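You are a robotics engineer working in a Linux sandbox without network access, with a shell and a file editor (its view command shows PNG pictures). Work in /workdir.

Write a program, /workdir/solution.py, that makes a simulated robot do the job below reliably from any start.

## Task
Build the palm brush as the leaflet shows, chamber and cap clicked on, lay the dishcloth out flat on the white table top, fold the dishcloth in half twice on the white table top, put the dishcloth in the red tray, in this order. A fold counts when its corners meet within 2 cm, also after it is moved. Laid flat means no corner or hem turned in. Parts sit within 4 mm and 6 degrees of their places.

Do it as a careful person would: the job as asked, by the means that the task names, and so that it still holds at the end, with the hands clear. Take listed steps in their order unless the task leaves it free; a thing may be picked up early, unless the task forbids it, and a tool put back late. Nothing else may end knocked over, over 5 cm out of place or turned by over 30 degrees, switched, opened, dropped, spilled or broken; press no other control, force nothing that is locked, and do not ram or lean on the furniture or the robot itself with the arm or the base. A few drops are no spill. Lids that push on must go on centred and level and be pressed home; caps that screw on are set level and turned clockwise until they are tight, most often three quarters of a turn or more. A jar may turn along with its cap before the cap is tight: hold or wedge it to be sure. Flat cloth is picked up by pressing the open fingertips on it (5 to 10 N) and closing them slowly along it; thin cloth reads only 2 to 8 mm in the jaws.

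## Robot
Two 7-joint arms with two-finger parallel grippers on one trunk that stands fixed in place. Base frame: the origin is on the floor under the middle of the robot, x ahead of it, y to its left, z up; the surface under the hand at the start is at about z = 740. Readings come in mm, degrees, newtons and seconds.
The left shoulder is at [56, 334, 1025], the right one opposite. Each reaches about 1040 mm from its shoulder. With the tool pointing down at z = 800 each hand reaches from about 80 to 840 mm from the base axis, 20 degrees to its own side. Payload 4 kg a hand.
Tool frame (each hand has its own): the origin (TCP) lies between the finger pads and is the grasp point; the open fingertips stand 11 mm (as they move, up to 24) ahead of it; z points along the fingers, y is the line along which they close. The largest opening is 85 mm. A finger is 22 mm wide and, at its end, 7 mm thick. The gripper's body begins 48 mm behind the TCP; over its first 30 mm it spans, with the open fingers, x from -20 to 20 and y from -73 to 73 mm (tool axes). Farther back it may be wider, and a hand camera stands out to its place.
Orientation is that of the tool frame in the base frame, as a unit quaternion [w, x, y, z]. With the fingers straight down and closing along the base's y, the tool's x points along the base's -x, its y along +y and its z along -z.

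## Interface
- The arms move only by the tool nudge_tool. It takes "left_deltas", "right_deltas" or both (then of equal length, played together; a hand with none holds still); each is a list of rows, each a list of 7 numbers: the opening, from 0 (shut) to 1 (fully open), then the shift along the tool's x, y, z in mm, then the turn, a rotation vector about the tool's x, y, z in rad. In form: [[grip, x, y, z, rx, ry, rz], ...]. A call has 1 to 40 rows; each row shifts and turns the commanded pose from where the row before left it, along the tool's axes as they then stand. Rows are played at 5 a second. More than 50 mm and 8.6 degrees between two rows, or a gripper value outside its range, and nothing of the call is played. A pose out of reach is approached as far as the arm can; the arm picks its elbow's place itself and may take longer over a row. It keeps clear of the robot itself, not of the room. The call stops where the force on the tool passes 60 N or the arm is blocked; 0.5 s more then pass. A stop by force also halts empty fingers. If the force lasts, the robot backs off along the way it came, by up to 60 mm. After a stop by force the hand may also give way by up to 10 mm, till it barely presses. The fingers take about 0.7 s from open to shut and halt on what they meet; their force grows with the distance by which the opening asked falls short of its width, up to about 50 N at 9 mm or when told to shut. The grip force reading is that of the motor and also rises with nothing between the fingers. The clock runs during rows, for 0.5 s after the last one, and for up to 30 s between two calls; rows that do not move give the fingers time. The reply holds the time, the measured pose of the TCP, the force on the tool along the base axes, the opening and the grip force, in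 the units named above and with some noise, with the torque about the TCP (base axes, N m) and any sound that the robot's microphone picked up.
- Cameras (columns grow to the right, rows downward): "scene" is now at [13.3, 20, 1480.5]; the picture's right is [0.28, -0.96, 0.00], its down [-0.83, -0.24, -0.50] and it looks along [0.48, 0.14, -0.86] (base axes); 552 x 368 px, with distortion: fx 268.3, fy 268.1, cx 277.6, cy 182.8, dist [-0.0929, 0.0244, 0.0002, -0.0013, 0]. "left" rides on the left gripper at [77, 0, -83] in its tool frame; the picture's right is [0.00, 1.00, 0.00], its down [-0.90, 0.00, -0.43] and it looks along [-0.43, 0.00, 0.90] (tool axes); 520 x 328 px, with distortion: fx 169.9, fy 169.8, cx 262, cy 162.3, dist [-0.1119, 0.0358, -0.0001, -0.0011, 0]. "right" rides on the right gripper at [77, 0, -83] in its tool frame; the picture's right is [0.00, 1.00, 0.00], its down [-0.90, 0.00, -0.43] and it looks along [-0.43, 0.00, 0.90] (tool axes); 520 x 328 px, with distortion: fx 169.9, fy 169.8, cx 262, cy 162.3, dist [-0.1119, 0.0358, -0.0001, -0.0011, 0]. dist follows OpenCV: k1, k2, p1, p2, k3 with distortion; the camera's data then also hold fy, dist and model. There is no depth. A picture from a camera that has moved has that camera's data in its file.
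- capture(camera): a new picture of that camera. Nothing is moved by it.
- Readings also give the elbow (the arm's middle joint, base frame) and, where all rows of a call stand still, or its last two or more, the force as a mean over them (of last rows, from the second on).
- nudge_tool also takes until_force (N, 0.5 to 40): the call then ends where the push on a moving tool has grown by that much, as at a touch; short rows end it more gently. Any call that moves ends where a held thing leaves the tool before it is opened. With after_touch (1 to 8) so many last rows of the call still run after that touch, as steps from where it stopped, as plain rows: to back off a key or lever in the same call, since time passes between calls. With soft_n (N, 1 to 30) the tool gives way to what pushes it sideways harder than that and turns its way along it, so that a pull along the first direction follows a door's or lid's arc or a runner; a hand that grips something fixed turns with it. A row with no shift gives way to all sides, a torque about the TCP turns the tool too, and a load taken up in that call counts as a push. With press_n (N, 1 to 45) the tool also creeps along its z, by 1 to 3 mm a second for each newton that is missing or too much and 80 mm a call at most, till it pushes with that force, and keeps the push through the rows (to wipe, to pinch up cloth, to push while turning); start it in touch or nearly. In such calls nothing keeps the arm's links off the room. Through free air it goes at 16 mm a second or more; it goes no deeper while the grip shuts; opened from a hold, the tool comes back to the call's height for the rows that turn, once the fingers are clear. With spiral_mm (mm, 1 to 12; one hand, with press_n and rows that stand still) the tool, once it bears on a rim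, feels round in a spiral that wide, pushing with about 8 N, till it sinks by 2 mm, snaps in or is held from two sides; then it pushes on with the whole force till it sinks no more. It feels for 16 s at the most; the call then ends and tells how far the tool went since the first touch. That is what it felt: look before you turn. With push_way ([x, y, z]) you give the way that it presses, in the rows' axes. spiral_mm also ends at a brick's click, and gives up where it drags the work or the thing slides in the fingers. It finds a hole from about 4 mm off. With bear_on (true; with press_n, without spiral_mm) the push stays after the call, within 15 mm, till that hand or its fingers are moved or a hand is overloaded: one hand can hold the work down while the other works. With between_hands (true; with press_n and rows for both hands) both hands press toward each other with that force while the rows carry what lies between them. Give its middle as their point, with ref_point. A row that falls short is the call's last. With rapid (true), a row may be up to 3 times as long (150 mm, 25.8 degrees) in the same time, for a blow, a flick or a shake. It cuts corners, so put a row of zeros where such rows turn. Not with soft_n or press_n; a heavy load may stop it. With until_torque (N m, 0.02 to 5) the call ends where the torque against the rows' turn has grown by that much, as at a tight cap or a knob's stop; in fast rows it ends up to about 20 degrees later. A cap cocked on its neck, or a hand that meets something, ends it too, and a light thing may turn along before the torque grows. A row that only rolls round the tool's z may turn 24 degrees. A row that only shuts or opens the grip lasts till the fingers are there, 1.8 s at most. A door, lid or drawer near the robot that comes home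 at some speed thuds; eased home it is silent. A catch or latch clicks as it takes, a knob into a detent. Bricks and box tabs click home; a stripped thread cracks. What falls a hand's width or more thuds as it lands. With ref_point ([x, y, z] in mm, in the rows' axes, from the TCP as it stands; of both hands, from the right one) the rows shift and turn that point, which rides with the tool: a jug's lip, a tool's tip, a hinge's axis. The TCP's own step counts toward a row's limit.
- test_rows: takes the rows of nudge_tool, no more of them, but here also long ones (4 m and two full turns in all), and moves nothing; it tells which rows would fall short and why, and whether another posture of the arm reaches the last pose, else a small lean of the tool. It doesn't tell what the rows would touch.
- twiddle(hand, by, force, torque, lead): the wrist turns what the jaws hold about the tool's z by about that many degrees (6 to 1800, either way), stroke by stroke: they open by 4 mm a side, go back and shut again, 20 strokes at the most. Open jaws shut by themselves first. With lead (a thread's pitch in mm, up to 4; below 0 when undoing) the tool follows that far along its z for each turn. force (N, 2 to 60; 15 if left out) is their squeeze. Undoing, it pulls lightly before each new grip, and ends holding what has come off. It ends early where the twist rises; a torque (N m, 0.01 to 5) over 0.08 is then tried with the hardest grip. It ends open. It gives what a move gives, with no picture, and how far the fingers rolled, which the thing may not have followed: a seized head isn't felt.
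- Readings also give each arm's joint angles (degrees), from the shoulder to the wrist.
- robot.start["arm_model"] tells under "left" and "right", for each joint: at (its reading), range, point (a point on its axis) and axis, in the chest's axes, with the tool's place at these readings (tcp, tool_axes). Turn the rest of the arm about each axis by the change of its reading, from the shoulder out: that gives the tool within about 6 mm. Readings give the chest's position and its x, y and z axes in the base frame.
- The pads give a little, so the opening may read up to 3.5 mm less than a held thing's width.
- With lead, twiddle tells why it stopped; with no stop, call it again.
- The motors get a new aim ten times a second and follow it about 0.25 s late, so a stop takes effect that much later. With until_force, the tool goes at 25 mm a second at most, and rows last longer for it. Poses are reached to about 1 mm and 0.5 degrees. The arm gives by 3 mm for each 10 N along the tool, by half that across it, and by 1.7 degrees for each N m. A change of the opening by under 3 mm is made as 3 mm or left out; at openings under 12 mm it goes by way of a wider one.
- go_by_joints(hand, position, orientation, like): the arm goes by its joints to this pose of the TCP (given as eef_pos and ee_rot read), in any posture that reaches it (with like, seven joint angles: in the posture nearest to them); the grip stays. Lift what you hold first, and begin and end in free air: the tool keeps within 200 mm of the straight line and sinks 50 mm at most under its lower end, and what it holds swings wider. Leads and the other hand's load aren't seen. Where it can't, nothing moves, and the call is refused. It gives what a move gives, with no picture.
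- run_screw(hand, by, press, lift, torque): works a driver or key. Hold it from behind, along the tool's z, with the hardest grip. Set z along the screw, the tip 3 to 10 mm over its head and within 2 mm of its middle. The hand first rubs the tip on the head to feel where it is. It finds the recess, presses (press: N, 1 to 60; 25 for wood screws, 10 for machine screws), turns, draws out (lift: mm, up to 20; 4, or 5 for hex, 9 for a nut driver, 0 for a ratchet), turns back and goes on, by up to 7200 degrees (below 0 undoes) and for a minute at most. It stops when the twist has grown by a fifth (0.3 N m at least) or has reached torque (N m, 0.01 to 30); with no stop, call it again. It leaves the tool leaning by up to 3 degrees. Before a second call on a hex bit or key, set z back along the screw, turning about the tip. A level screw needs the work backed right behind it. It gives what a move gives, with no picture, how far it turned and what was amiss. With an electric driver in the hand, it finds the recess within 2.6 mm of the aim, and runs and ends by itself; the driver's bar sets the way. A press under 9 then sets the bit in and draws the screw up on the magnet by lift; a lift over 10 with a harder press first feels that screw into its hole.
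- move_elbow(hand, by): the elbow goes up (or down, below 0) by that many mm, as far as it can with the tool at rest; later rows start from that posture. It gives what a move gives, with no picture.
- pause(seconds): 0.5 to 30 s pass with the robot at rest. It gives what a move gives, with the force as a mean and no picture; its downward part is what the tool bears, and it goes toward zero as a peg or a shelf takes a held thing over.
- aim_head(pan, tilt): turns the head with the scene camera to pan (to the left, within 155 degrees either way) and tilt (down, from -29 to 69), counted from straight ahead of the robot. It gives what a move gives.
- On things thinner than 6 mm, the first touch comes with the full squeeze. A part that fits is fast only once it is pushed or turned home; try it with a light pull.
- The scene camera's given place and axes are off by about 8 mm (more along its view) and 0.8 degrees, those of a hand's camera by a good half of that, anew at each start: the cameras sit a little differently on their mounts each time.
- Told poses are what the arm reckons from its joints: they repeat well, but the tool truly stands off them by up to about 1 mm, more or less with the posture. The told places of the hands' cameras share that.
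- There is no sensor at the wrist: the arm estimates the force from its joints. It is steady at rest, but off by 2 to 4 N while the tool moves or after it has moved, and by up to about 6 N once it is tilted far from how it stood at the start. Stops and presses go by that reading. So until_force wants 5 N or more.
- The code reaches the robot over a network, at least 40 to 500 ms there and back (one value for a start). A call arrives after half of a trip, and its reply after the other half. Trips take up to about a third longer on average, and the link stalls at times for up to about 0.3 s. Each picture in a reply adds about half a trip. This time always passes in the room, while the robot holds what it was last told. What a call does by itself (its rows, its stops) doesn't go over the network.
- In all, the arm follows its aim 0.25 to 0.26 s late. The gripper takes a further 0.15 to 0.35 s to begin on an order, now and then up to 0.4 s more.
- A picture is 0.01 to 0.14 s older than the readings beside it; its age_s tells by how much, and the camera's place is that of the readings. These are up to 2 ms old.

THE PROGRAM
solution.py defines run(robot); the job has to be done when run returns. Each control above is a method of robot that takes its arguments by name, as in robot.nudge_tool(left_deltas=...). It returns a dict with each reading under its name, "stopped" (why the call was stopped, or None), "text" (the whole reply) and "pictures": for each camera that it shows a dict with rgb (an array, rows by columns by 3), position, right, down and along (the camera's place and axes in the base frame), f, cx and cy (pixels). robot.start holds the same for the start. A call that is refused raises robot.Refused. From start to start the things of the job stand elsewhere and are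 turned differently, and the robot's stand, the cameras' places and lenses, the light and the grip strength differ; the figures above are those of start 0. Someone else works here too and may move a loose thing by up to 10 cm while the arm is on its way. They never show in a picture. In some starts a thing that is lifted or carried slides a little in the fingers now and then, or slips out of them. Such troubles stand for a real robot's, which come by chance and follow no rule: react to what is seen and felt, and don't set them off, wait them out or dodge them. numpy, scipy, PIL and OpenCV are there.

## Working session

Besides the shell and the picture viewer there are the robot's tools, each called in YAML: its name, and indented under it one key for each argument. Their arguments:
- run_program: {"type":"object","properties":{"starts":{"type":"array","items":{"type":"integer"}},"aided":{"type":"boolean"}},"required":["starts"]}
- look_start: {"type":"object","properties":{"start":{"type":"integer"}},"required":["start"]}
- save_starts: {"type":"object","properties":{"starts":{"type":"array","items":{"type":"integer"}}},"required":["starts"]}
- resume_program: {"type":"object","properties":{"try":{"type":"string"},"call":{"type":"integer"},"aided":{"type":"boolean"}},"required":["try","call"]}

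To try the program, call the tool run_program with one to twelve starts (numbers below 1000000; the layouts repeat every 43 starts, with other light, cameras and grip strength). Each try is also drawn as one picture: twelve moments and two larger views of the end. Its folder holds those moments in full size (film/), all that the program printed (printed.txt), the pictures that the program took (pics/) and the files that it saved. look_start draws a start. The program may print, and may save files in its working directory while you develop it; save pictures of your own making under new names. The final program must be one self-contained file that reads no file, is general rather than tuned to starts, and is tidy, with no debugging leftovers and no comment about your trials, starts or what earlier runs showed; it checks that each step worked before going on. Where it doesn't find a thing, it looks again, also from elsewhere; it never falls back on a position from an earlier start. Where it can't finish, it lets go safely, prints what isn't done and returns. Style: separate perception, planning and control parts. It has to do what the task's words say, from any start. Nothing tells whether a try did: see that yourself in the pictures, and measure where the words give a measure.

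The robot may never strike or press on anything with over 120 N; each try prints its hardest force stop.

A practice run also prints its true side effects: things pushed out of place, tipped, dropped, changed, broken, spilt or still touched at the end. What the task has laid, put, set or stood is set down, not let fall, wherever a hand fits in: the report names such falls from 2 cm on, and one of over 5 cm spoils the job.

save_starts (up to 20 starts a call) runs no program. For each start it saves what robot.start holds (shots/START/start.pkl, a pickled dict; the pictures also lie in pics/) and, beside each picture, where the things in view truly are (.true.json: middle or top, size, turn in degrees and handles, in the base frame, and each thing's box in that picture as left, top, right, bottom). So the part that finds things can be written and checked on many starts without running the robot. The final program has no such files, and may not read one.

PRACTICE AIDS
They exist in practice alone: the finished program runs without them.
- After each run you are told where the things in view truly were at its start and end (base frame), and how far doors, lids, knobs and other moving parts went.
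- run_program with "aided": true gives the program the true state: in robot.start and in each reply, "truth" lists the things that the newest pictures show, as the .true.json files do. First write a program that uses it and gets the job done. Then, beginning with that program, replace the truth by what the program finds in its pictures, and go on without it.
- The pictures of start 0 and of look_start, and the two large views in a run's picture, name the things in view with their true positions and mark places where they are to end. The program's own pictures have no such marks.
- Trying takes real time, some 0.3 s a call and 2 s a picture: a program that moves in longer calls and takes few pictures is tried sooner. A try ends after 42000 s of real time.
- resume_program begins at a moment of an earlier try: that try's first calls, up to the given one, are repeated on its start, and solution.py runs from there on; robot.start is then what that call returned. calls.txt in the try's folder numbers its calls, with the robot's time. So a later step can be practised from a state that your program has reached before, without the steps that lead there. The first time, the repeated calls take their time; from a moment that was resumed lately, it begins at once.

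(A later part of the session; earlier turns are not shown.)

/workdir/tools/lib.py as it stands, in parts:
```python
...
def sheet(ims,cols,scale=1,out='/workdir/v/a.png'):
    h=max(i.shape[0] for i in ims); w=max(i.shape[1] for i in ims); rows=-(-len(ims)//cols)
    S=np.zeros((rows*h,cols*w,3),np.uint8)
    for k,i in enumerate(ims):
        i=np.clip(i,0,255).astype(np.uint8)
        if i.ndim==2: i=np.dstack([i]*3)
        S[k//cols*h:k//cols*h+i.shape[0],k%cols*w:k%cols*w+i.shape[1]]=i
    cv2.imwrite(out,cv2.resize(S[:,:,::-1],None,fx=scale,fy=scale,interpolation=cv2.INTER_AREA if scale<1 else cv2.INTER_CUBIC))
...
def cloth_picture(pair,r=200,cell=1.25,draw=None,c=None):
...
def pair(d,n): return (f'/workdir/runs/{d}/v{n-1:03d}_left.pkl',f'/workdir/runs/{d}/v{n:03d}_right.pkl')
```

run_program:
  starts: [91,92,93,94,95,96,97,98,99,100]
  aided: true

```text
start 91: the program ran to its end; ended at 648 s after 322 calls; force stops 0; side effects: none; picture: runs/133_start91/film.png
truly, at the start (base frame, mm): drip dish middle [553.0, 116.0, 756.0], turned -101.0 degrees; drain grid middle [591.0, 211.0, 748.0], turned -179.0 degrees; bristle head middle [672.0, 175.0, 758.0], turned -65.0 degrees; soap chamber middle [583.0, 7.0, 759.0], turned 68.0 degrees; push cap middle [537.0, 334.0, 750.0], turned -26.0 degrees; dishcloth middle [536.0, -182.0, 761.0], its own corners [[492.0, -155.0, 741.0], [514.0, -251.0, 744.0], [612.0, -216.0, 741.0], [598.0, -61.0, 754.0]], 26% lying open; white table top top [610.0, 250.0, 740.0], turned 90.0 degrees; set tray top [354.0, 182.0, 744.0], turned -86.0 degrees; sandal soap middle [455.0, 415.0, 749.0], turned -81.0 degrees; rose soap middle [370.0, 415.0, 749.0], turned -95.0 degrees; sampler box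 right back ear middle [511.0, 514.0, 741.0], turned to 0.0 degrees (shut 90.0, open 0.0); red tray middle [354.0, 182.0, 754.0], turned -86.0 degrees; sampler box right side middle [422.0, 514.0, 741.0], turned to -0.0 degrees (shut 90.0, open 0.0); sampler box right lid wing middle [598.0, 525.0, 741.0], turned to 0.0 degrees (shut 90.0, open 0.0); sampler box right front ear middle [332.0, 514.0, 741.0], turned to -0.0 degrees (shut 90.0, open 0.0); sampler box back wall middle [512.0, 620.0, 741.0], turned to -0.0 degrees (shut 90.0, open 0.0)
truly, at the end (base frame, mm): drip dish middle [553.0, 116.0, 756.0], turned -101.0 degrees; bristle head middle [554.0, 115.0, 782.0], turned 31.0 degrees; soap chamber middle [554.0, 115.0, 812.0], turned 77.0 degrees; push cap middle [554.0, 115.0, 835.0], turned -49.0 degrees; dishcloth middle [372.0, 199.0, 748.0], its own corners [[434.0, 276.0, 749.0], [435.0, 277.0, 745.0], [435.0, 275.0, 747.0], [437.0, 274.0, 748.0]], 26% lying open; white table top top [610.0, 250.0, 740.0], turned 90.0 degrees; set tray top [354.0, 182.0, 744.0], turned -86.0 degrees; sampler box middle [422.0, 620.0, 741.0], turned -90.0 degrees; sampler box front wall middle [333.0, 620.0, 741.0], turned to -0.0 degrees (shut 90.0, open 0.0); sampler box wall top middle [305.0, 620.0, 741.0], turned to -0.0 degrees (shut 90.0, open 0.0); sampler box right side middle [422.0, 514.0, 741.0], turned to -0.0 degrees (shut 90.0, open 0.0); sampler box right front ear middle [332.0, 514.0, 741.0], turned to -0.0 degrees (shut 90.0, open 0.0); sampler box inner wall middle [278.0, 620.0, 741.0], turned to -0.0 degrees (shut 90.0, open 0.0); sampler box back wall middle [512.0, 620.0, 741.0], turned to -0.0 degrees (shut 90.0, open 0.0); sampler box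 left side middle [422.0, 726.0, 741.0], turned to -0.0 degrees (shut 90.0, open 0.0); sampler box left front ear middle [332.0, 726.0, 741.0], turned to -0.0 degrees (shut 90.0, open 0.0)
truly, parts that move: sampler box right back ear turns from 90 (shut) to 0 (open) degrees: 0 at the start, 0 to 0 on the way, 0 at the end; sampler box right side turns from 90 (shut) to 0 (open) degrees: -0 at the start, -0 to -0 on the way, -0 at the end; sampler box right lid wing turns from 90 (shut) to 0 (open) degrees: 0 at the start, 0 to 0 on the way, 0 at the end; sampler box right front ear turns from 90 (shut) to 0 (open) degrees: -0 at the start, -0 to -0 on the way, -0 at the end; sampler box back wall turns from 90 (shut) to 0 (open) degrees: -0 at the start, -0 to -0 on the way, -0 at the end; sampler box front wall turns from 90 (shut) to 0 (open) degrees: -0 at the start, -0 to -0 on the way, -0 at the end; sampler box wall top turns from 90 (shut) to 0 (open) degrees: -0 at the start, -0 to -0 on the way, -0 at the end; sampler box inner wall turns from 90 (shut) to 0 (open) degrees: -0 at the start, -0 to -0 on the way, -0 at the end

start 92: the program ran to its end; ended at 650 s after 337 calls; force stops 0; side effects: none; picture: runs/133_start92/film.png
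truly, at the start (base frame, mm): drip dish middle [670.0, 124.0, 756.0], turned -28.0 degrees; drain grid middle [777.0, 287.0, 748.0], turned 8.0 degrees; bristle head middle [672.0, 339.0, 758.0], turned 23.0 degrees; soap chamber middle [653.0, 22.0, 759.0], turned -91.0 degrees; push cap middle [701.0, 224.0, 750.0], turned 121.0 degrees; dishcloth middle [645.0, -237.0, 761.0], its own corners [[599.0, -199.0, 741.0], [610.0, -298.0, 741.0], [732.0, -310.0, 741.0], [660.0, -114.0, 741.0]], 33% lying open; white table top top [710.0, 200.0, 740.0], turned 90.0 degrees; set tray top [446.0, 104.0, 744.0], turned -85.0 degrees; rose soap middle [470.0, 365.0, 749.0], turned -95.0 degrees; sandal soap middle [555.0, 365.0, 749.0], turned -81.0 degrees; red tray middle [446.0, 104.0, 754.0], turned -85.0 degrees; sampler box right front ear middle [432.0, 464.0, 741.0], turned to -0.0 degrees (shut 90.0, open 0.0); sampler box right side middle [522.0, 464.0, 741.0], turned to -0.0 degrees (shut 90.0, open 0.0); sampler box right back ear middle [611.0, 464.0, 741.0], turned to 0.0 degrees (shut 90.0, open 0.0); sampler box right lid wing middle [698.0, 475.0, 741.0], turned to 0.0 degrees (shut 90.0, open 0.0); sampler box front wall middle [433.0, 570.0, 741.0], turned to -0.0 degrees (shut 90.0, open 0.0)
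truly, at the end (base frame, mm): drip dish middle [672.0, 124.0, 756.0], turned -28.0 degrees; bristle head middle [671.0, 124.0, 782.0], turned 123.0 degrees; soap chamber middle [671.0, 124.0, 812.0], turned -82.0 degrees; push cap middle [671.0, 124.0, 835.0], turned 28.0 degrees; dishcloth middle [451.0, 87.0, 748.0], its own corners [[512.0, 166.0, 745.0], [523.0, 149.0, 745.0], [522.0, 150.0, 748.0], [514.0, 163.0, 745.0]], 26% lying open; white table top top [710.0, 200.0, 740.0], turned 90.0 degrees; set tray top [446.0, 104.0, 744.0], turned -85.0 degrees; sampler box wall top middle [405.0, 570.0, 741.0], turned to -0.0 degrees (shut 90.0, open 0.0); sampler box inner wall middle [378.0, 570.0, 741.0], turned to -0.0 degrees (shut 90.0, open 0.0); sampler box front wall middle [433.0, 570.0, 741.0], turned to -0.0 degrees (shut 90.0, open 0.0); sampler box left front ear middle [432.0, 676.0, 741.0], turned to -0.0 degrees (shut 90.0, open 0.0); sampler box middle [522.0, 570.0, 741.0], turned -90.0 degrees; sampler box right front ear middle [432.0, 464.0, 741.0], turned to -0.0 degrees (shut 90.0, open 0.0); sampler box left side middle [522.0, 676.0, 741.0], turned to -0.0 degrees (shut 90.0, open 0.0); lemon soap middle [430.0, 775.0, 749.0], turned -102.0 degrees; sampler box right side middle [522.0, 464.0, 741.0], turned to -0.0 degrees (shut 90.0, open 0.0)
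truly, parts that move: sampler box right front ear turns from 90 (shut) to 0 (open) degrees: -0 at the start, -0 to -0 on the way, -0 at the end; sampler box right side turns from 90 (shut) to 0 (open) degrees: -0 at the start, -0 to -0 on the way, -0 at the end; sampler box right back ear turns from 90 (shut) to 0 (open) degrees: 0 at the start, 0 to 0 on the way, 0 at the end; sampler box right lid wing turns from 90 (shut) to 0 (open) degrees: 0 at the start, 0 to 0 on the way, 0 at the end; sampler box front wall turns from 90 (shut) to 0 (open) degrees: -0 at the start, -0 to -0 on the way, -0 at the end; sampler box inner wall turns from 90 (shut) to 0 (open) degrees: -0 at the start, -0 to -0 on the way, -0 at the end; sampler box wall top turns from 90 (shut) to 0 (open) degrees: -0 at the start, -0 to -0 on the way, -0 at the end; sampler box left front ear turns from 90 (shut) to 0 (open) degrees: -0 at the start, -0 to -0 on the way, -0 at the end

start 93: the program ran to its end; ended at 714 s after 313 calls; force stops 0; side effects: none; picture: runs/133_start93/film.png
truly, at the start (base frame, mm): drip dish middle [537.0, -63.0, 756.0], turned 146.0 degrees; drain grid middle [649.0, 302.0, 748.0], turned -134.0 degrees; bristle head middle [510.0, 210.0, 758.0], turned 90.0 degrees; soap chamber middle [589.0, 201.0, 759.0], turned -138.0 degrees; push cap middle [681.0, 70.0, 750.0], turned 1.0 degrees; dishcloth middle [611.0, -288.0, 758.0], its own corners [[567.0, -252.0, 741.0], [554.0, -343.0, 741.0], [673.0, -333.0, 741.0], [633.0, -177.0, 741.0]], 30% lying open; white table top top [610.0, 150.0, 740.0], turned 90.0 degrees; set tray top [343.0, 69.0, 744.0], turned -90.0 degrees; sandal soap middle [455.0, 315.0, 749.0],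 turned -81.0 degrees; rose soap middle [370.0, 315.0, 749.0], turned -95.0 degrees; sampler box right back ear middle [511.0, 414.0, 741.0], turned to 0.0 degrees (shut 90.0, open 0.0); sampler box right side middle [422.0, 414.0, 741.0], turned to -0.0 degrees (shut 90.0, open 0.0); brush leaflet middle [830.0, -89.0, 873.0], turned -91.0 degrees; sampler box right lid wing middle [598.0, 425.0, 741.0], turned to 0.0 degrees (shut 90.0, open 0.0); sampler box right front ear middle [332.0, 414.0, 741.0], turned to -0.0 degrees (shut 90.0, open 0.0); red tray middle [343.0, 69.0, 754.0], turned -90.0 degrees
truly, at the end (base frame, mm): drip dish middle [537.0, -63.0, 756.0], turned 146.0 degrees; bristle head middle [538.0, -63.0, 782.0], turned 66.0 degrees; soap chamber middle [538.0, -63.0, 812.0], turned -168.0 degrees; push cap middle [538.0, -63.0, 835.0], turned -14.0 degrees; dishcloth middle [349.0, 72.0, 748.0], its own corners [[415.0, 147.0, 750.0], [417.0, 142.0, 745.0], [419.0, 138.0, 749.0], [417.0, 146.0, 749.0]], 26% lying open; white table top top [610.0, 150.0, 740.0], turned 90.0 degrees; set tray top [343.0, 69.0, 744.0], turned -90.0 degrees; sampler box left side middle [422.0, 626.0, 741.0], turned to -0.0 degrees (shut 90.0, open 0.0); sampler box left front ear middle [332.0, 626.0, 741.0], turned to -0.0 degrees (shut 90.0, open 0.0); sampler box middle [422.0, 520.0, 741.0], turned -90.0 degrees; sampler box front wall middle [333.0, 520.0, 741.0], turned to -0.0 degrees (shut 90.0, open 0.0); neem soap middle [415.0, 725.0, 749.0], turned -88.0 degrees; sampler box wall top middle [305.0, 520.0, 741.0], turned to -0.0 degrees (shut 90.0, open 0.0); lemon soap middle [330.0, 725.0, 749.0], turned -102.0 degrees; sampler box left back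 ear middle [511.0, 626.0, 741.0], turned to 0.0 degrees (shut 90.0, open 0.0); sampler box inner wall middle [277.0, 520.0, 741.0], turned to -0.0 degrees (shut 90.0, open 0.0)
truly, parts that move: sampler box right back ear turns from 90 (shut) to 0 (open) degrees: 0 at the start, 0 to 0 on the way, 0 at the end; sampler box right side turns from 90 (shut) to 0 (open) degrees: -0 at the start, -0 to -0 on the way, -0 at the end; sampler box right lid wing turns from 90 (shut) to 0 (open) degrees: 0 at the start, 0 to 0 on the way, 0 at the end; sampler box right front ear turns from 90 (shut) to 0 (open) degrees: -0 at the start, -0 to -0 on the way, -0 at the end; sampler box left side turns from 90 (shut) to 0 (open) degrees: -0 at the start, -0 to -0 on the way, -0 at the end; sampler box left front ear turns from 90 (shut) to 0 (open) degrees: -0 at the start, -0 to -0 on the way, -0 at the end; sampler box front wall turns from 90 (shut) to 0 (open) degrees: -0 at the start, -0 to -0 on the way, -0 at the end; sampler box wall top turns from 90 (shut) to 0 (open) degrees: -0 at the start, -0 to -0 on the way, -0 at the end

start 94: the program ran to its end; ended at 869 s after 443 calls; force stops 0; side effects: none; picture: runs/133_start94/film.png
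truly, at the start (base frame, mm): drip dish middle [572.0, 84.0, 756.0], turned 46.0 degrees; drain grid middle [724.0, 136.0, 748.0], turned 85.0 degrees; bristle head middle [627.0, -40.0, 758.0], turned -145.0 degrees; soap chamber middle [473.0, -97.0, 759.0], turned -10.0 degrees; push cap middle [602.0, 301.0, 750.0], turned -128.0 degrees; dishcloth middle [569.0, -280.0, 762.0], its own corners [[532.0, -222.0, 741.0], [527.0, -336.0, 746.0], [654.0, -329.0, 741.0], [658.0, -180.0, 754.0]], 25% lying open; white table top top [610.0, 150.0, 740.0], turned 90.0 degrees; set tray top [344.0, 89.0, 744.0], turned -94.0 degrees; sandal soap middle [455.0, 315.0, 749.0], turned -81.0 degrees; rose soap middle [370.0, 315.0, 749.0], turned -95.0 degrees; red tray middle [344.0, 89.0, 754.0], turned -94.0 degrees; sampler box right back ear middle [511.0, 414.0, 741.0], turned to 0.0 degrees (shut 90.0, open 0.0); sampler box right side middle [422.0, 414.0, 741.0], turned to -0.0 degrees (shut 90.0, open 0.0); sampler box right lid wing middle [598.0, 425.0, 741.0], turned to 0.0 degrees (shut 90.0, open 0.0); sampler box right front ear middle [332.0, 414.0, 741.0], turned to -0.0 degrees (shut 90.0, open 0.0); sampler box back wall middle [511.0, 520.0, 741.0], turned to -0.0 degrees (shut 90.0, open 0.0)
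truly, at the end (base frame, mm): drip dish middle [572.0, 84.0, 756.0], turned 46.0 degrees; bristle head middle [572.0, 83.0, 782.0], turned -133.0 degrees; soap chamber middle [572.0, 83.0, 812.0], turned 11.0 degrees; push cap middle [572.0, 83.0, 835.0], turned -152.0 degrees; dishcloth middle [450.0, -218.0, 741.0], its own corners [[298.0, -73.0, 744.0], [308.0, -366.0, 743.0], [603.0, -360.0, 748.0], [570.0, -99.0, 741.0]], 98% lying open; white table top top [610.0, 150.0, 740.0], turned 90.0 degrees; set tray top [343.0, 97.0, 744.0], turned -94.0 degrees; red tray middle [343.0, 97.0, 754.0], turned -94.0 degrees; sweeper cover middle [580.0, -680.0, 757.0], turned -90.0 degrees; sandal soap middle [455.0, 315.0, 749.0], turned -81.0 degrees; dust pan middle [705.0, -680.0, 756.0], turned -90.0 degrees; rose soap middle [370.0, 315.0, 749.0], turned -95.0 degrees; brush leaflet middle [886.0, 42.0, 873.0], turned -93.0 degrees
truly, parts that move: sampler box right back ear turns from 90 (shut) to 0 (open) degrees: 0 at the start, 0 to 0 on the way, 0 at the end; sampler box right side turns from 90 (shut) to 0 (open) degrees: -0 at the start, -0 to -0 on the way, -0 at the end; sampler box right lid wing turns from 90 (shut) to 0 (open) degrees: 0 at the start, 0 to 0 on the way, 0 at the end; sampler box right front ear turns from 90 (shut) to 0 (open) degrees: -0 at the start, -0 to -0 on the way, -0 at the end; sampler box back wall turns from 90 (shut) to 0 (open) degrees: -0 at the start, -0 to -0 on the way, -0 at the end; sampler box left side turns from 90 (shut) to 0 (open) degrees: -0 at the start, -0 to -0 on the way, -0 at the end; sampler box left front ear turns from 90 (shut) to 0 (open) degrees: -0 at the start, -0 to -0 on the way, -0 at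 the end; sampler box front wall turns from 90 (shut) to 0 (open) degrees: -0 at the start, -0 to -0 on the way, -0 at the end

start 95: the program ran to its end; ended at 566 s after 303 calls; force stops 0; side effects: none; picture: runs/133_start95/film.png
truly, at the start (base frame, mm): drip dish middle [614.0, -40.0, 756.0], turned 76.0 degrees; drain grid middle [642.0, 222.0, 748.0], turned 97.0 degrees; bristle head middle [611.0, 124.0, 758.0], turned 105.0 degrees; soap chamber middle [739.0, 132.0, 759.0], turned -103.0 degrees; push cap middle [746.0, 49.0, 750.0], turned 151.0 degrees; dishcloth middle [647.0, -297.0, 758.0], its own corners [[606.0, -280.0, 741.0], [617.0, -375.0, 741.0], [792.0, -356.0, 742.0], [681.0, -155.0, 741.0]], 39% lying open; white table top top [660.0, 150.0, 740.0], turned 90.0 degrees; set tray top [396.0, 110.0, 744.0], turned -90.0 degrees; rose soap middle [420.0, 315.0, 749.0], turned -95.0 degrees; red tray middle [396.0, 110.0, 754.0], turned -90.0 degrees; sandal soap middle [505.0, 315.0, 749.0], turned -81.0 degrees; sampler box right front ear middle [382.0, 414.0, 741.0], turned to -0.0 degrees (shut 90.0, open 0.0); sampler box right side middle [472.0, 414.0, 741.0], turned to -0.0 degrees (shut 90.0, open 0.0); sampler box right back ear middle [561.0, 414.0, 741.0], turned to 0.0 degrees (shut 90.0, open 0.0)
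truly, at the end (base frame, mm): drip dish middle [614.0, -40.0, 756.0], turned 76.0 degrees; bristle head middle [616.0, -40.0, 782.0], turned 91.0 degrees; soap chamber middle [616.0, -40.0, 812.0], turned -121.0 degrees; push cap middle [616.0, -40.0, 835.0], turned 139.0 degrees; dishcloth middle [413.0, 106.0, 748.0], its own corners [[481.0, 174.0, 749.0], [488.0, 166.0, 745.0], [491.0, 163.0, 747.0], [489.0, 170.0, 748.0]], 26% lying open; white table top top [660.0, 150.0, 740.0], turned 90.0 degrees; set tray top [396.0, 110.0, 744.0], turned -90.0 degrees; sampler box left front ear middle [382.0, 626.0, 741.0], turned to -0.0 degrees (shut 90.0, open 0.0); sampler box front wall middle [383.0, 520.0, 741.0], turned to -0.0 degrees (shut 90.0, open 0.0); sampler box left side middle [472.0, 626.0, 741.0], turned to -0.0 degrees (shut 90.0, open 0.0); sampler box wall top middle [355.0, 520.0, 741.0], turned to -0.0 degrees (shut 90.0, open 0.0); sampler box inner wall middle [327.0, 520.0, 741.0], turned to -0.0 degrees (shut 90.0, open 0.0); lemon soap middle [380.0, 725.0, 749.0], turned -102.0 degrees; sampler box middle [472.0, 520.0, 741.0], turned -90.0 degrees; neem soap middle [465.0, 725.0, 749.0], turned -88.0 degrees; sampler box left back ear middle [561.0, 626.0, 741.0], turned to 0.0 degrees (shut 90.0, open 0.0)
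truly, parts that move: sampler box right front ear turns from 90 (shut) to 0 (open) degrees: -0 at the start, -0 to -0 on the way, -0 at the end; sampler box right side turns from 90 (shut) to 0 (open) degrees: -0 at the start, -0 to -0 on the way, -0 at the end; sampler box right back ear turns from 90 (shut) to 0 (open) degrees: 0 at the start, 0 to 0 on the way, 0 at the end; sampler box left front ear turns from 90 (shut) to 0 (open) degrees: -0 at the start, -0 to -0 on the way, -0 at the end; sampler box front wall turns from 90 (shut) to 0 (open) degrees: -0 at the start, -0 to -0 on the way, -0 at the end; sampler box left side turns from 90 (shut) to 0 (open) degrees: -0 at the start, -0 to -0 on the way, -0 at the end; sampler box wall top turns from 90 (shut) to 0 (open) degrees: -0 at the start, -0 to -0 on the way, -0 at the end; sampler box inner wall turns from 90 (shut) to 0 (open) degrees: -0 at the start, -0 to -0 on the way, -0 at the end

start 96: the program ran to its end; ended at 692 s after 304 calls; force stops 0; side effects: none; picture: runs/133_start96/film.png
truly, at the start (base frame, mm): drip dish middle [563.0, -31.0, 756.0], turned -72.0 degrees; drain grid middle [608.0, 271.0, 748.0], turned -67.0 degrees; bristle head middle [622.0, 96.0, 758.0], turned -144.0 degrees; soap chamber middle [509.0, 216.0, 759.0], turned -161.0 degrees; push cap middle [657.0, -19.0, 750.0], turned -118.0 degrees; dishcloth middle [518.0, -223.0, 758.0], its own corners [[465.0, -209.0, 741.0], [515.0, -290.0, 741.0], [638.0, -240.0, 741.0], [522.0, -71.0, 741.0]], 38% lying open; white table top top [610.0, 150.0, 740.0], turned 90.0 degrees; set tray top [343.0, 22.0, 744.0], turned -93.0 degrees; rose soap middle [370.0, 315.0, 749.0],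 turned -95.0 degrees; sandal soap middle [455.0, 315.0, 749.0], turned -81.0 degrees; red tray middle [343.0, 22.0, 754.0], turned -93.0 degrees; sampler box right side middle [422.0, 414.0, 741.0], turned to -0.0 degrees (shut 90.0, open 0.0); sampler box right front ear middle [332.0, 414.0, 741.0], turned to -0.0 degrees (shut 90.0, open 0.0); sampler box right back ear middle [511.0, 414.0, 741.0], turned to 0.0 degrees (shut 90.0, open 0.0); brush leaflet middle [852.0, -31.0, 873.0], turned -96.0 degrees; sampler box right lid wing middle [598.0, 425.0, 741.0], turned to 0.0 degrees (shut 90.0, open 0.0)
truly, at the end (base frame, mm): drip dish middle [563.0, -31.0, 756.0], turned -72.0 degrees; bristle head middle [563.0, -30.0, 782.0], turned -156.0 degrees; soap chamber middle [563.0, -30.0, 812.0], turned 179.0 degrees; push cap middle [563.0, -30.0, 835.0], turned -50.0 degrees; dishcloth middle [343.0, 24.0, 748.0], its own corners [[412.0, 97.0, 751.0], [410.0, 98.0, 745.0], [410.0, 96.0, 747.0], [411.0, 98.0, 748.0]], 25% lying open; white table top top [610.0, 150.0, 740.0], turned 90.0 degrees; set tray top [343.0, 22.0, 744.0], turned -93.0 degrees; sampler box left side middle [422.0, 626.0, 741.0], turned to -0.0 degrees (shut 90.0, open 0.0); sampler box left front ear middle [332.0, 626.0, 741.0], turned to -0.0 degrees (shut 90.0, open 0.0); sampler box middle [422.0, 520.0, 741.0], turned -90.0 degrees; sampler box front wall middle [333.0, 520.0, 741.0], turned to -0.0 degrees (shut 90.0, open 0.0); neem soap middle [415.0, 725.0, 749.0], turned -88.0 degrees; sampler box wall top middle [305.0, 520.0, 741.0], turned to -0.0 degrees (shut 90.0, open 0.0); lemon soap middle [330.0, 725.0, 749.0], turned -102.0 degrees; sampler box left back ear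 middle [511.0, 626.0, 741.0], turned to 0.0 degrees (shut 90.0, open 0.0); sampler box inner wall middle [278.0, 520.0, 741.0], turned to -0.0 degrees (shut 90.0, open 0.0)
truly, parts that move: sampler box right side turns from 90 (shut) to 0 (open) degrees: -0 at the start, -0 to -0 on the way, -0 at the end; sampler box right front ear turns from 90 (shut) to 0 (open) degrees: -0 at the start, -0 to -0 on the way, -0 at the end; sampler box right back ear turns from 90 (shut) to 0 (open) degrees: 0 at the start, 0 to 0 on the way, 0 at the end; sampler box right lid wing turns from 90 (shut) to 0 (open) degrees: 0 at the start, 0 to 0 on the way, 0 at the end; sampler box left side turns from 90 (shut) to 0 (open) degrees: -0 at the start, -0 to -0 on the way, -0 at the end; sampler box left front ear turns from 90 (shut) to 0 (open) degrees: -0 at the start, -0 to -0 on the way, -0 at the end; sampler box front wall turns from 90 (shut) to 0 (open) degrees: -0 at the start, -0 to -0 on the way, -0 at the end; sampler box wall top turns from 90 (shut) to 0 (open) degrees: -0 at the start, -0 to -0 on the way, -0 at the end

start 97: the program ran to its end; ended at 706 s after 318 calls; force stops 0; side effects: none; picture: runs/133_start97/film.png
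truly, at the start (base frame, mm): drip dish middle [494.0, -93.0, 756.0], turned 60.0 degrees; drain grid middle [531.0, 149.0, 748.0], turned 82.0 degrees; bristle head middle [622.0, 153.0, 758.0], turned -47.0 degrees; soap chamber middle [654.0, 9.0, 759.0], turned -167.0 degrees; push cap middle [541.0, 238.0, 750.0], turned -91.0 degrees; dishcloth middle [541.0, -285.0, 760.0], its own corners [[486.0, -238.0, 741.0], [504.0, -342.0, 741.0], [641.0, -360.0, 741.0], [616.0, -161.0, 741.0]], 35% lying open; white table top top [610.0, 150.0, 740.0], turned 90.0 degrees; set tray top [367.0, 141.0, 744.0], turned -88.0 degrees; sandal soap middle [455.0, 315.0, 749.0], turned -81.0 degrees; sampler box right back ear middle [511.0, 414.0, 741.0], turned to 0.0 degrees (shut 90.0, open 0.0); sampler box right lid wing middle [598.0, 425.0, 741.0], turned to 0.0 degrees (shut 90.0, open 0.0); sampler box right side middle [422.0, 414.0, 741.0], turned to -0.0 degrees (shut 90.0, open 0.0); rose soap middle [370.0, 315.0, 749.0], turned -95.0 degrees; sampler box back wall middle [511.0, 520.0, 741.0], turned to -0.0 degrees (shut 90.0, open 0.0); sampler box lid middle [595.0, 520.0, 741.0], turned to -0.0 degrees (shut 90.0, open 0.0); red tray middle [367.0, 141.0, 754.0], turned -88.0 degrees
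truly, at the end (base frame, mm): drip dish middle [493.0, -93.0, 756.0], turned 60.0 degrees; bristle head middle [493.0, -94.0, 782.0], turned -66.0 degrees; soap chamber middle [493.0, -94.0, 812.0], turned -180.0 degrees; push cap middle [493.0, -94.0, 835.0], turned -125.0 degrees; dishcloth middle [381.0, 153.0, 748.0], its own corners [[440.0, 230.0, 750.0], [444.0, 234.0, 745.0], [443.0, 231.0, 747.0], [441.0, 229.0, 748.0]], 26% lying open; white table top top [610.0, 150.0, 740.0], turned 90.0 degrees; set tray top [367.0, 141.0, 744.0], turned -88.0 degrees; sampler box left side middle [422.0, 626.0, 741.0], turned to -0.0 degrees (shut 90.0, open 0.0); sampler box left front ear middle [332.0, 626.0, 741.0], turned to -0.0 degrees (shut 90.0, open 0.0); sampler box middle [422.0, 520.0, 741.0], turned -90.0 degrees; sampler box front wall middle [333.0, 520.0, 741.0], turned to -0.0 degrees (shut 90.0, open 0.0); neem soap middle [415.0, 725.0, 749.0], turned -88.0 degrees; sampler box wall top middle [305.0, 520.0, 741.0], turned to -0.0 degrees (shut 90.0, open 0.0); lemon soap middle [330.0, 725.0, 749.0], turned -102.0 degrees; sampler box left back ear middle [511.0, 626.0, 741.0], turned to 0.0 degrees (shut 90.0, open 0.0); sampler box inner wall middle [277.0, 520.0, 741.0], turned to -0.0 degrees (shut 90.0, open 0.0)
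truly, parts that move: sampler box right back ear turns from 90 (shut) to 0 (open) degrees: 0 at the start, 0 to 0 on the way, 0 at the end; sampler box right lid wing turns from 90 (shut) to 0 (open) degrees: 0 at the start, 0 to 0 on the way, 0 at the end; sampler box right side turns from 90 (shut) to 0 (open) degrees: -0 at the start, -0 to -0 on the way, -0 at the end; sampler box back wall turns from 90 (shut) to 0 (open) degrees: -0 at the start, -0 to -0 on the way, -0 at the end; sampler box lid turns from 90 (shut) to 0 (open) degrees: -0 at the start, -0 to -0 on the way, -0 at the end; sampler box left side turns from 90 (shut) to 0 (open) degrees: -0 at the start, -0 to -0 on the way, -0 at the end; sampler box left front ear turns from 90 (shut) to 0 (open) degrees: -0 at the start, -0 to -0 on the way, -0 at the end; sampler box front wall turns from 90 (shut) to 0 (open) degrees: -0 at the start, -0 to -0 on the way, -0 at the end

start 98: the program ran to its end; ended at 564 s after 307 calls; force stops 0; side effects: none; picture: runs/133_start98/film.png
truly, at the start (base frame, mm): drip dish middle [598.0, 161.0, 756.0], turned 177.0 degrees; drain grid middle [694.0, 290.0, 748.0], turned -3.0 degrees; bristle head middle [672.0, 22.0, 758.0], turned 85.0 degrees; soap chamber middle [462.0, 242.0, 759.0], turned -82.0 degrees; push cap middle [530.0, 49.0, 750.0], turned 153.0 degrees; dishcloth middle [573.0, -253.0, 760.0], its own corners [[547.0, -237.0, 741.0], [535.0, -316.0, 741.0], [671.0, -327.0, 741.0], [645.0, -142.0, 744.0]], 27% lying open; white table top top [610.0, 150.0, 740.0], turned 90.0 degrees; set tray top [340.0, 79.0, 744.0], turned -83.0 degrees; sandal soap middle [455.0, 315.0, 749.0], turned -81.0 degrees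; rose soap middle [370.0, 315.0, 749.0], turned -95.0 degrees; red tray middle [340.0, 79.0, 754.0], turned -83.0 degrees; sampler box right back ear middle [511.0, 414.0, 741.0], turned to 0.0 degrees (shut 90.0, open 0.0); sampler box right side middle [422.0, 414.0, 741.0], turned to -0.0 degrees (shut 90.0, open 0.0); sampler box right lid wing middle [598.0, 425.0, 741.0], turned to 0.0 degrees (shut 90.0, open 0.0); sampler box right front ear middle [332.0, 414.0, 741.0], turned to -0.0 degrees (shut 90.0, open 0.0); sampler box back wall middle [512.0, 520.0, 741.0], turned to -0.0 degrees (shut 90.0, open 0.0)
truly, at the end (base frame, mm): drip dish middle [598.0, 161.0, 756.0], turned 177.0 degrees; bristle head middle [598.0, 161.0, 782.0], turned -174.0 degrees; soap chamber middle [598.0, 161.0, 812.0], turned -87.0 degrees; push cap middle [598.0, 161.0, 835.0], turned 166.0 degrees; dishcloth middle [342.0, 73.0, 748.0], its own corners [[402.0, 152.0, 749.0], [402.0, 152.0, 745.0], [402.0, 151.0, 747.0], [403.0, 151.0, 748.0]], 26% lying open; white table top top [610.0, 150.0, 740.0], turned 90.0 degrees; set tray top [340.0, 79.0, 744.0], turned -83.0 degrees; sampler box left side middle [422.0, 626.0, 741.0], turned to -0.0 degrees (shut 90.0, open 0.0); sampler box left front ear middle [332.0, 626.0, 741.0], turned to -0.0 degrees (shut 90.0, open 0.0); sampler box middle [422.0, 520.0, 741.0], turned -90.0 degrees; sampler box front wall middle [333.0, 520.0, 741.0], turned to -0.0 degrees (shut 90.0, open 0.0); neem soap middle [415.0, 725.0, 749.0], turned -88.0 degrees; sampler box wall top middle [305.0, 520.0, 741.0], turned to -0.0 degrees (shut 90.0, open 0.0); lemon soap middle [330.0, 725.0, 749.0], turned -102.0 degrees; sampler box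 left back ear middle [511.0, 626.0, 741.0], turned to 0.0 degrees (shut 90.0, open 0.0); sampler box inner wall middle [278.0, 520.0, 741.0], turned to -0.0 degrees (shut 90.0, open 0.0)
truly, parts that move: sampler box right back ear turns from 90 (shut) to 0 (open) degrees: 0 at the start, 0 to 0 on the way, 0 at the end; sampler box right side turns from 90 (shut) to 0 (open) degrees: -0 at the start, -0 to -0 on the way, -0 at the end; sampler box right lid wing turns from 90 (shut) to 0 (open) degrees: 0 at the start, 0 to 0 on the way, 0 at the end; sampler box right front ear turns from 90 (shut) to 0 (open) degrees: -0 at the start, -0 to -0 on the way, -0 at the end; sampler box back wall turns from 90 (shut) to 0 (open) degrees: -0 at the start, -0 to -0 on the way, -0 at the end; sampler box left side turns from 90 (shut) to 0 (open) degrees: -0 at the start, -0 to -0 on the way, -0 at the end; sampler box left front ear turns from 90 (shut) to 0 (open) degrees: -0 at the start, -0 to -0 on the way, -0 at the end; sampler box front wall turns from 90 (shut) to 0 (open) degrees: -0 at the start, -0 to -0 on the way, -0 at the end

start 99: the program ran to its end; ended at 654 s after 321 calls; force stops 0; side effects: none; picture: runs/133_start99/film.png
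truly, at the start (base frame, mm): drip dish middle [736.0, -165.0, 756.0], turned 85.0 degrees; drain grid middle [721.0, 28.0, 748.0], turned -14.0 degrees; bristle head middle [638.0, 33.0, 758.0], turned 93.0 degrees; soap chamber middle [749.0, 211.0, 759.0], turned -101.0 degrees; push cap middle [698.0, -70.0, 750.0], turned -26.0 degrees; dishcloth middle [665.0, -376.0, 759.0], its own corners [[644.0, -335.0, 741.0], [617.0, -421.0, 741.0], [729.0, -464.0, 741.0], [750.0, -276.0, 741.0]], 28% lying open; white table top top [710.0, 50.0, 740.0], turned 90.0 degrees; set tray top [439.0, 23.0, 744.0], turned -93.0 degrees; rose soap middle [470.0, 215.0, 749.0], turned -95.0 degrees; sandal soap middle [555.0, 215.0, 749.0], turned -81.0 degrees; sampler box right side middle [522.0, 314.0, 741.0], turned to -0.0 degrees (shut 90.0, open 0.0); sampler box right front ear middle [432.0, 314.0, 741.0], turned to -0.0 degrees (shut 90.0, open 0.0); sampler box right back ear middle [611.0, 314.0, 741.0], turned to 0.0 degrees (shut 90.0, open 0.0); red tray middle [439.0, 23.0, 754.0], turned -93.0 degrees; sampler box middle [522.0, 420.0, 741.0], turned -90.0 degrees; sampler box right lid wing middle [698.0, 325.0, 741.0], turned to 0.0 degrees (shut 90.0, open 0.0)
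truly, at the end (base frame, mm): drip dish middle [737.0, -165.0, 756.0], turned 85.0 degrees; bristle head middle [736.0, -166.0, 782.0], turned 76.0 degrees; soap chamber middle [736.0, -166.0, 812.0], turned -126.0 degrees; push cap middle [736.0, -166.0, 835.0], turned -33.0 degrees; dishcloth middle [449.0, 11.0, 748.0], its own corners [[525.0, 75.0, 749.0], [527.0, 67.0, 745.0], [528.0, 65.0, 746.0], [526.0, 75.0, 747.0]], 26% lying open; white table top top [710.0, 50.0, 740.0], turned 90.0 degrees; set tray top [439.0, 23.0, 744.0], turned -93.0 degrees; lemon soap middle [430.0, 625.0, 749.0], turned -102.0 degrees; sampler box left front ear middle [432.0, 526.0, 741.0], turned to -0.0 degrees (shut 90.0, open 0.0); neem soap middle [515.0, 625.0, 749.0], turned -88.0 degrees; sampler box left side middle [522.0, 526.0, 741.0], turned to -0.0 degrees (shut 90.0, open 0.0); sampler box inner wall middle [377.0, 420.0, 741.0], turned to -0.0 degrees (shut 90.0, open 0.0); sampler box wall top middle [405.0, 420.0, 741.0], turned to -0.0 degrees (shut 90.0, open 0.0); sampler box front wall middle [433.0, 420.0, 741.0], turned to -0.0 degrees (shut 90.0, open 0.0); pumice middle [600.0, 625.0, 749.0], turned -74.0 degrees; sampler box middle [522.0, 420.0, 741.0], turned -90.0 degrees
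truly, parts that move: sampler box right side turns from 90 (shut) to 0 (open) degrees: -0 at the start, -0 to -0 on the way, -0 at the end; sampler box right front ear turns from 90 (shut) to 0 (open) degrees: -0 at the start, -0 to -0 on the way, -0 at the end; sampler box right back ear turns from 90 (shut) to 0 (open) degrees: 0 at the start, 0 to 0 on the way, 0 at the end; sampler box right lid wing turns from 90 (shut) to 0 (open) degrees: 0 at the start, 0 to 0 on the way, 0 at the end; sampler box left front ear turns from 90 (shut) to 0 (open) degrees: -0 at the start, -0 to -0 on the way, -0 at the end; sampler box left side turns from 90 (shut) to 0 (open) degrees: -0 at the start, -0 to -0 on the way, -0 at the end; sampler box inner wall turns from 90 (shut) to 0 (open) degrees: -0 at the start, -0 to -0 on the way, -0 at the end; sampler box wall top turns from 90 (shut) to 0 (open) degrees: -0 at the start, -0 to -0 on the way, -0 at the end

start 100: the program ran to its end; ended at 692 s after 311 calls; force stops 0; side effects: none; picture: runs/133_start100/film.png
truly, at the start (base frame, mm): drip dish middle [567.0, -60.0, 756.0], turned -49.0 degrees; drain grid middle [581.0, 264.0, 748.0], turned 173.0 degrees; bristle head middle [557.0, 49.0, 758.0], turned -153.0 degrees; soap chamber middle [694.0, 265.0, 759.0], turned 155.0 degrees; push cap middle [642.0, 45.0, 750.0], turned 15.0 degrees; dishcloth middle [592.0, -280.0, 758.0], its own corners [[551.0, -240.0, 743.0], [530.0, -334.0, 743.0], [692.0, -393.0, 741.0], [642.0, -161.0, 741.0]], 36% lying open; white table top top [610.0, 150.0, 740.0], turned 90.0 degrees; set tray top [368.0, 86.0, 744.0], turned -104.0 degrees; red tray middle [368.0, 86.0, 754.0], turned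 -104.0 degrees; sandal soap middle [455.0, 315.0, 749.0], turned -81.0 degrees; rose soap middle [370.0, 315.0, 749.0], turned -95.0 degrees; sampler box right side middle [422.0, 414.0, 741.0], turned to -0.0 degrees (shut 90.0, open 0.0); sampler box right back ear middle [511.0, 414.0, 741.0], turned to 0.0 degrees (shut 90.0, open 0.0); brush leaflet middle [863.0, 14.0, 873.0], turned -84.0 degrees; sampler box right front ear middle [332.0, 414.0, 741.0], turned to -0.0 degrees (shut 90.0, open 0.0)
truly, at the end (base frame, mm): drip dish middle [568.0, -60.0, 756.0], turned -49.0 degrees; bristle head middle [567.0, -60.0, 782.0], turned -162.0 degrees; soap chamber middle [567.0, -60.0, 812.0], turned 138.0 degrees; push cap middle [567.0, -60.0, 835.0], turned 3.0 degrees; dishcloth middle [376.0, 89.0, 749.0], its own corners [[461.0, 142.0, 749.0], [458.0, 146.0, 745.0], [458.0, 144.0, 746.0], [463.0, 139.0, 747.0]], 26% lying open; white table top top [610.0, 150.0, 740.0], turned 90.0 degrees; set tray top [368.0, 86.0, 744.0], turned -104.0 degrees; sampler box left side middle [422.0, 626.0, 741.0], turned to -0.0 degrees (shut 90.0, open 0.0); sampler box left front ear middle [332.0, 626.0, 741.0], turned to -0.0 degrees (shut 90.0, open 0.0); sampler box middle [422.0, 520.0, 741.0], turned -90.0 degrees; sampler box front wall middle [333.0, 520.0, 741.0], turned to -0.0 degrees (shut 90.0, open 0.0); neem soap middle [415.0, 725.0, 749.0], turned -88.0 degrees; sampler box wall top middle [305.0, 520.0, 741.0], turned to -0.0 degrees (shut 90.0, open 0.0); lemon soap middle [330.0, 725.0, 749.0], turned -102.0 degrees; sampler box left back ear middle [511.0, 626.0, 741.0], turned to 0.0 degrees (shut 90.0, open 0.0); sampler box inner wall middle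 [278.0, 520.0, 741.0], turned to -0.0 degrees (shut 90.0, open 0.0)
truly, parts that move: sampler box right side turns from 90 (shut) to 0 (open) degrees: -0 at the start, -0 to -0 on the way, -0 at the end; sampler box right back ear turns from 90 (shut) to 0 (open) degrees: 0 at the start, 0 to 0 on the way, 0 at the end; sampler box right front ear turns from 90 (shut) to 0 (open) degrees: -0 at the start, -0 to -0 on the way, -0 at the end; sampler box left side turns from 90 (shut) to 0 (open) degrees: -0 at the start, -0 to -0 on the way, -0 at the end; sampler box left front ear turns from 90 (shut) to 0 (open) degrees: -0 at the start, -0 to -0 on the way, -0 at the end; sampler box front wall turns from 90 (shut) to 0 (open) degrees: -0 at the start, -0 to -0 on the way, -0 at the end; sampler box wall top turns from 90 (shut) to 0 (open) degrees: -0 at the start, -0 to -0 on the way, -0 at the end; sampler box left back ear turns from 90 (shut) to 0 (open) degrees: 0 at the start, 0 to 0 on the way, 0 at the end
```

```bash
cd /workdir; tools/sm 133; grep -h "shift seen" runs/133_*/log.txt | cut -d' ' -f6- | tr '\n' ';'; tools/pk 133_start92; tools/pk 133_start95
```

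```text
133_start100 687s B1.0/835 c150:0.38>sp d c157:0.53>sp c177:0.98>sm c190:1.0>sq d c197:0.99>F1 c212:g6>F2 c219:g6>F2 c226:g7>F2 c252:S9>t c259:S10>t c266:S11>T c273:S15>T c299:S10>n c308:S9>None [c310 The job is done.] 
133_start91 644s B1.4/835 c148:0.29>sp d c155:0.49>sp d c162:0.57>sp c179:0.99>sm c192:0.99>sq d c199:0.98>F1 c215:g7>F2 c222:g8>F2 c229:g9>F2 c253:S9>t c260:S8>t c267:S8>T c274:S9>T c281:S10>T c309:S6>n c318:S5>None [c321 The job is done.] 
133_start92 646s B1.4/835 c151:0.41>sp c172:0.98>sm c185:0.98>sp c202:0.99>sm c215:0.99>sq d c222:0.98>F1 c237:g10>F2 c244:g11>F2 c251:g12>F2 c276:S13>t c284:S14>t c291:S12>T c298:S12>T c324:S19>n c333:S20>None [c336 The job is done.] 
133_start93 710s [c27 fit the drain grid: the drain grid is not where it was seen] B1.0/835 c154:0.33>sp d c161:0.57>sp c177:0.99>sm c190:0.99>sq d c197:1.0>F1 c213:g9>F2 c220:g10>F2 c227:g11>F2 c254:S12>t c261:S11>t c269:S12>T c276:S13>T c301:S8>n c310:S10>None [c312 The job is done.] 
133_start94 868s B1.0/835 c134:0.27>sp d c141:0.51>sp d c148:0.62>sp c165:0.78>sp c184:0.97>sm c197:0.99>sp d c204:0.99>sp d c211:1.0>sp c229:0.98>sm c242:0.98>sp d c249:0.98>sp c267:0.96>sm c280:0.99>sp c301:0.98>sm c314:0.97>sp d d c321:0.97>sp d c328:0.98>sp c346:0.96>sm c359:0.99>sp d c366:0.99>sp d c373:0.98>sp c391:0.92>sp d c398:0.95>sp d c405:0.94>sp c423:0.96>sm c436:0.99>sp d c443:0.98>sp [c443 stopped] 
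133_start95 563s B2.0/835 c143:0.42>sp c164:1.0>sm c177:0.99>sq d c184:0.98>F1 c200:g4>F2 c207:g5>F2 c214:g5>F2 c240:S8>t c248:S8>t c255:S7>T c262:S9>T c290:S19>n c299:S15>None [c302 The job is done.] 
133_start96 688s B1.0/835 c154:0.43>sp c172:0.98>sm c185:0.99>sq d c192:1.0>F1 c208:g7>F2 c215:g7>F2 c222:g7>F2 c245:S12>t c252:S11>t c259:S12>T c266:S14>T c291:S7>n c300:S6>None [c303 The job is done.] 
133_start97 702s [c106 fit the push cap: the fingers missed the push cap] B1.4/835 c167:0.4>sp c185:0.98>sm c198:1.0>sq d c205:0.98>F1 c220:g6>F2 c227:g7>F2 c234:g8>F2 c258:S6>t c266:S5>t c273:S6>T c280:S10>T c306:S10>n c315:S8>None [c317 The job is done.] 
133_start98 560s B1.0/835 c149:0.29>sp d c156:0.58>sp c172:0.98>sm c185:0.99>sq d c192:0.99>F1 c210:g5>F2 c217:g6>F2 c224:g4>F2 c248:S7>t c255:S9>t c262:S9>T c269:S10>T c294:S5>n c303:S4>None [c306 The job is done.] 
133_start99 649s B1.4/835 c159:0.32>sp d c167:0.59>sp c185:0.99>sm c198:0.99>sq d c205:0.99>F1 c220:g5>F2 c227:g5>F2 c234:g5>F2 c261:S9>t c268:S9>t c275:S9>T c282:S13>T c308:S10>n c317:S11>None [c320 The job is done.] 
shift seen [-3  6] true [0. 9.];shift seen [-4  6] true [-5.  6.];shift seen [-9 -2] true [-12.  -4.];shift seen [-7  6] true [-7.  6.];shift seen [-3  3] true [-4.  2.];shift seen [-9  2] true [-9.  0.];shift seen [-4  4] true [-2.  4.];shift seen [-2  4] true [-4.  3.];shift seen [-8  3] true [-7.  4.];133_start92
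  turn    S13 H13 t23 3(-2,0,1) 2(0,-9,0) 1(3,-12,4)
  turn    S14 H14 t23 3(-1,-2,1) 2(2,-11,0) 1(5,-13,4)
  put_in_ S12 H11 t20 3(-1,1,2) 2(2,-9,0) 1(2,-10,5)
  put_in_ S12 H10 t20 3(-1,0,2) 2(2,-9,1) 1(2,-10,7)
  landed  S10 H9 t43 3(-8,2,-3) 2(0,-3,-6) 1(0,-2,-7)
  neaten  S19 H19 t23 3(0,-2,-1) 2(8,-16,2) 1(9,-17,-1)
  None    S20 H20 t23 3(2,-3,0) 2(10,-16,3) 1(11,-17,0)
133_start95
  turn    S8 H8 t22 3(-2,2,2) 2(1,-1,2) 1(3,-4,5)
  turn    S8 H6 t23 3(-2,2,1) 2(2,-1,2) 1(2,-3,5)
  put_in_ S7 H6 t16 3(-1,3,1) 2(3,-1,2) 1(2,-2,5)
  put_in_ S9 H6 t16 3(-1,2,4) 2(3,-2,3) 1(2,-3,8)
  landed  S8 H8 t48 3(1,2,1) 2(6,-1,0) 1(-1,3,0)
  neaten  S19 H18 t21 3(10,-5,-1) 2(14,-12,-2) 1(8,-9,-4)
  None    S15 H15 t19 3(8,-4,-1) 2(10,-11,-2) 1(7,-8,-4)
```

```bash
cd /workdir && sed -n '/c184 /,$p' runs/133_start94/log.txt | grep -v "by joints\|held" | cut -d' ' -f2- | cut -c1-140 | head -42; cat > tools/sh.py <<'E'
import sys; sys.path.insert(0,'/workdir/tools')
from lib import *
d=sys.argv[1]; ns=list(map(int,sys.argv[2].split(','))); r=int(sys.argv[3]) if len(sys.argv)>3 else 190; cell=float(sys.argv[4]) if len(sys.argv)>4 else 1.25
sheet([cloth_picture(pair(d,n),r,cell) for n in ns],4 if len(ns)>3 else len(ns))
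E
```

```text
c184 v43 SEEN 0.97 top 17 sides [269,284,287,257] z [9,2,7,1] | a0.96 [285,288,292,288] [0,15,12,4] smooth
c197 v45 SEEN 0.99 top 12 sides [270,291,295,259] z [8,2,3,1] | a0.97 [289,295,294,292] [2,17,10,1] spread
c197 v45    draw c0 d7 [-92 -38] c1 d13 [-25 -36] True
c204 v47 SEEN 0.99 top 11 sides [276,290,294,261] z [3,2,4,1] | a0.97 [296,297,290,294] [5,19,11,2] spread
c204 v47    draw c0 d20 [-25  16] c1 d14 [-27   7] True
c211 v49 SEEN 1.0 top 12 sides [276,295,295,259] z [4,2,4,1] | a0.98 [290,297,295,294] [1,18,10,1] spread
c211 v49    take c0 d8 shal c1 d3 deep way 1
c229 v51 SEEN 0.98 top 16 sides [270,288,292,261] z [16,2,1,1] | a0.97 [293,292,292,293] [5,16,10,1] smooth
c242 v53 SEEN 0.98 top 16 sides [267,286,291,259] z [16,2,1,1] | a0.96 [290,297,288,290] [4,16,10,1] spread
c242 v53    draw c0 d15 [-61 -45] c1 d13 [-25 -48] True
c249 v55 SEEN 0.98 top 11 sides [277,289,294,261] z [7,3,1,1] | a0.97 [293,301,288,292] [5,17,10,1] spread
c249 v55    take c0 d7 shal c1 d4 deep way 1
c267 v57 SEEN 0.96 top 17 sides [267,283,279,260] z [7,2,1,1] | a0.95 [291,295,282,285] [6,16,14,6] smooth
c280 v59 SEEN 0.99 top 12 sides [274,297,295,265] z [5,2,1,1] | a0.98 [294,298,293,293] [5,16,9,1] spread
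c280 v59    take c0 d8 shal c1 d4 deep way 1
c301 v61 SEEN 0.98 top 12 sides [272,286,290,266] z [10,2,1,1] | a0.96 [295,293,288,289] [4,17,9,1] smooth
c314 v63 SEEN 0.97 top 11 sides [272,286,289,260] z [10,2,1,1] | a0.96 [294,296,287,287] [8,16,9,1] spread
c314 v63    draw c0 d19 [-62 -52] c1 d13 [-25 -55] False
c314 v63    draw c3 d18 [-41  -7] c2 d14 [ -7 -26] True
c321 v65 SEEN 0.97 top 12 sides [266,285,288,265] z [10,2,1,1] | a0.95 [293,290,284,291] [1,19,8,2] spread
c321 v65    draw c0 d18 [-66 -46] c1 d15 [-25 -55] True
c328 v67 SEEN 0.98 top 10 sides [276,291,294,266] z [6,2,1,1] | a0.98 [297,300,291,296] [3,18,11,2] spread
c328 v67    take c0 d11 shal c1 d4 deep way 1
c328 v67    take c3 d24 deep c2 d3 shal way -1
c346 v69 SEEN 0.96 top 20 sides [259,290,284,262] z [6,3,5,1] | a0.94 [289,285,289,289] [5,14,11,1] smooth
c359 v71 SEEN 0.99 top 11 sides [270,294,293,267] z [6,3,4,1] | a0.97 [292,296,292,295] [1,19,10,0] spread
c359 v71    draw c0 d20 [-65 -30] c1 d13 [-25 -38] True
c366 v73 SEEN 0.99 top 12 sides [272,295,293,265] z [3,2,4,1] | a0.98 [293,300,295,296] [1,20,13,3] spread
c366 v73    draw c0 d21 [-26  -2] c1 d15 [-25  -4] True
c373 v75 SEEN 0.98 top 12 sides [272,295,294,266] z [5,3,4,1] | a0.98 [295,300,295,297] [2,19,13,3] spread
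c373 v75    take c0 d12 shal c1 d4 deep way 1
c373 v75    take c3 d27 deep c2 d4 shal way -1
c373 v75    take c3 d30 deep c2 d4 shal way -1
c391 v77 SEEN 0.92 top 16 sides [208,294,285,246] z [7,3,7,7] | a0.91 [256,254,293,292] [3,0,10,1] spread
c391 v77    draw c0 d18 [-56 -20] c1 d14 [-25 -20] True
c398 v79 SEEN 0.95 top 15 sides [227,294,291,241] z [3,3,7,6] | a0.94 [265,262,290,298] [2,7,11,2] spread
c398 v79    draw c0 d21 [-25   3] c1 d15 [-27   1] True
c405 v81 SEEN 0.94 top 15 sides [228,294,291,240] z [3,3,7,6] | a0.94 [276,256,293,298] [3,7,11,3] spread
c405 v81    take c0 d8 shal c1 d4 deep way 1
c423 v83 SEEN 0.96 top 18 sides [262,287,280,264] z [10,2,7,1] | a0.95 [289,285,276,292] [2,15,4,6] smooth
c436 v85 SEEN 0.99 top 9 sides [267,295,294,263] z [5,3,8,1] | a0.98 [293,292,290,296] [0,21,6,1] spread
c436 v85    draw c0 d20 [-56 -32] c1 d12 [-25 -31] True
```

```bash
cd /workdir && python tools/sh.py 133_start94 35,37,39,41,43,45,51,85 190 1.25; grep SEEN runs/133_start94/log.txt | head -4 | cut -c1-60; grep take runs/133_start94/log.txt | head -2
```

```text
213 c134 v35 SEEN 0.27 top 52 sides [159,120,143,125] z [1,8
227 c141 v37 SEEN 0.51 top 54 sides [216,139,193,233] z [2,2
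238 c148 v39 SEEN 0.62 top 50 sides [244,161,233,230] z [3,1
278 c165 v41 SEEN 0.78 top 31 sides [202,296,220,241] z [2,1
238 c148 v39    take c3 d19 deep c2 d2 deep way -1
278 c165 v41    take c0 d3 shal c1 d4 deep way 1
```

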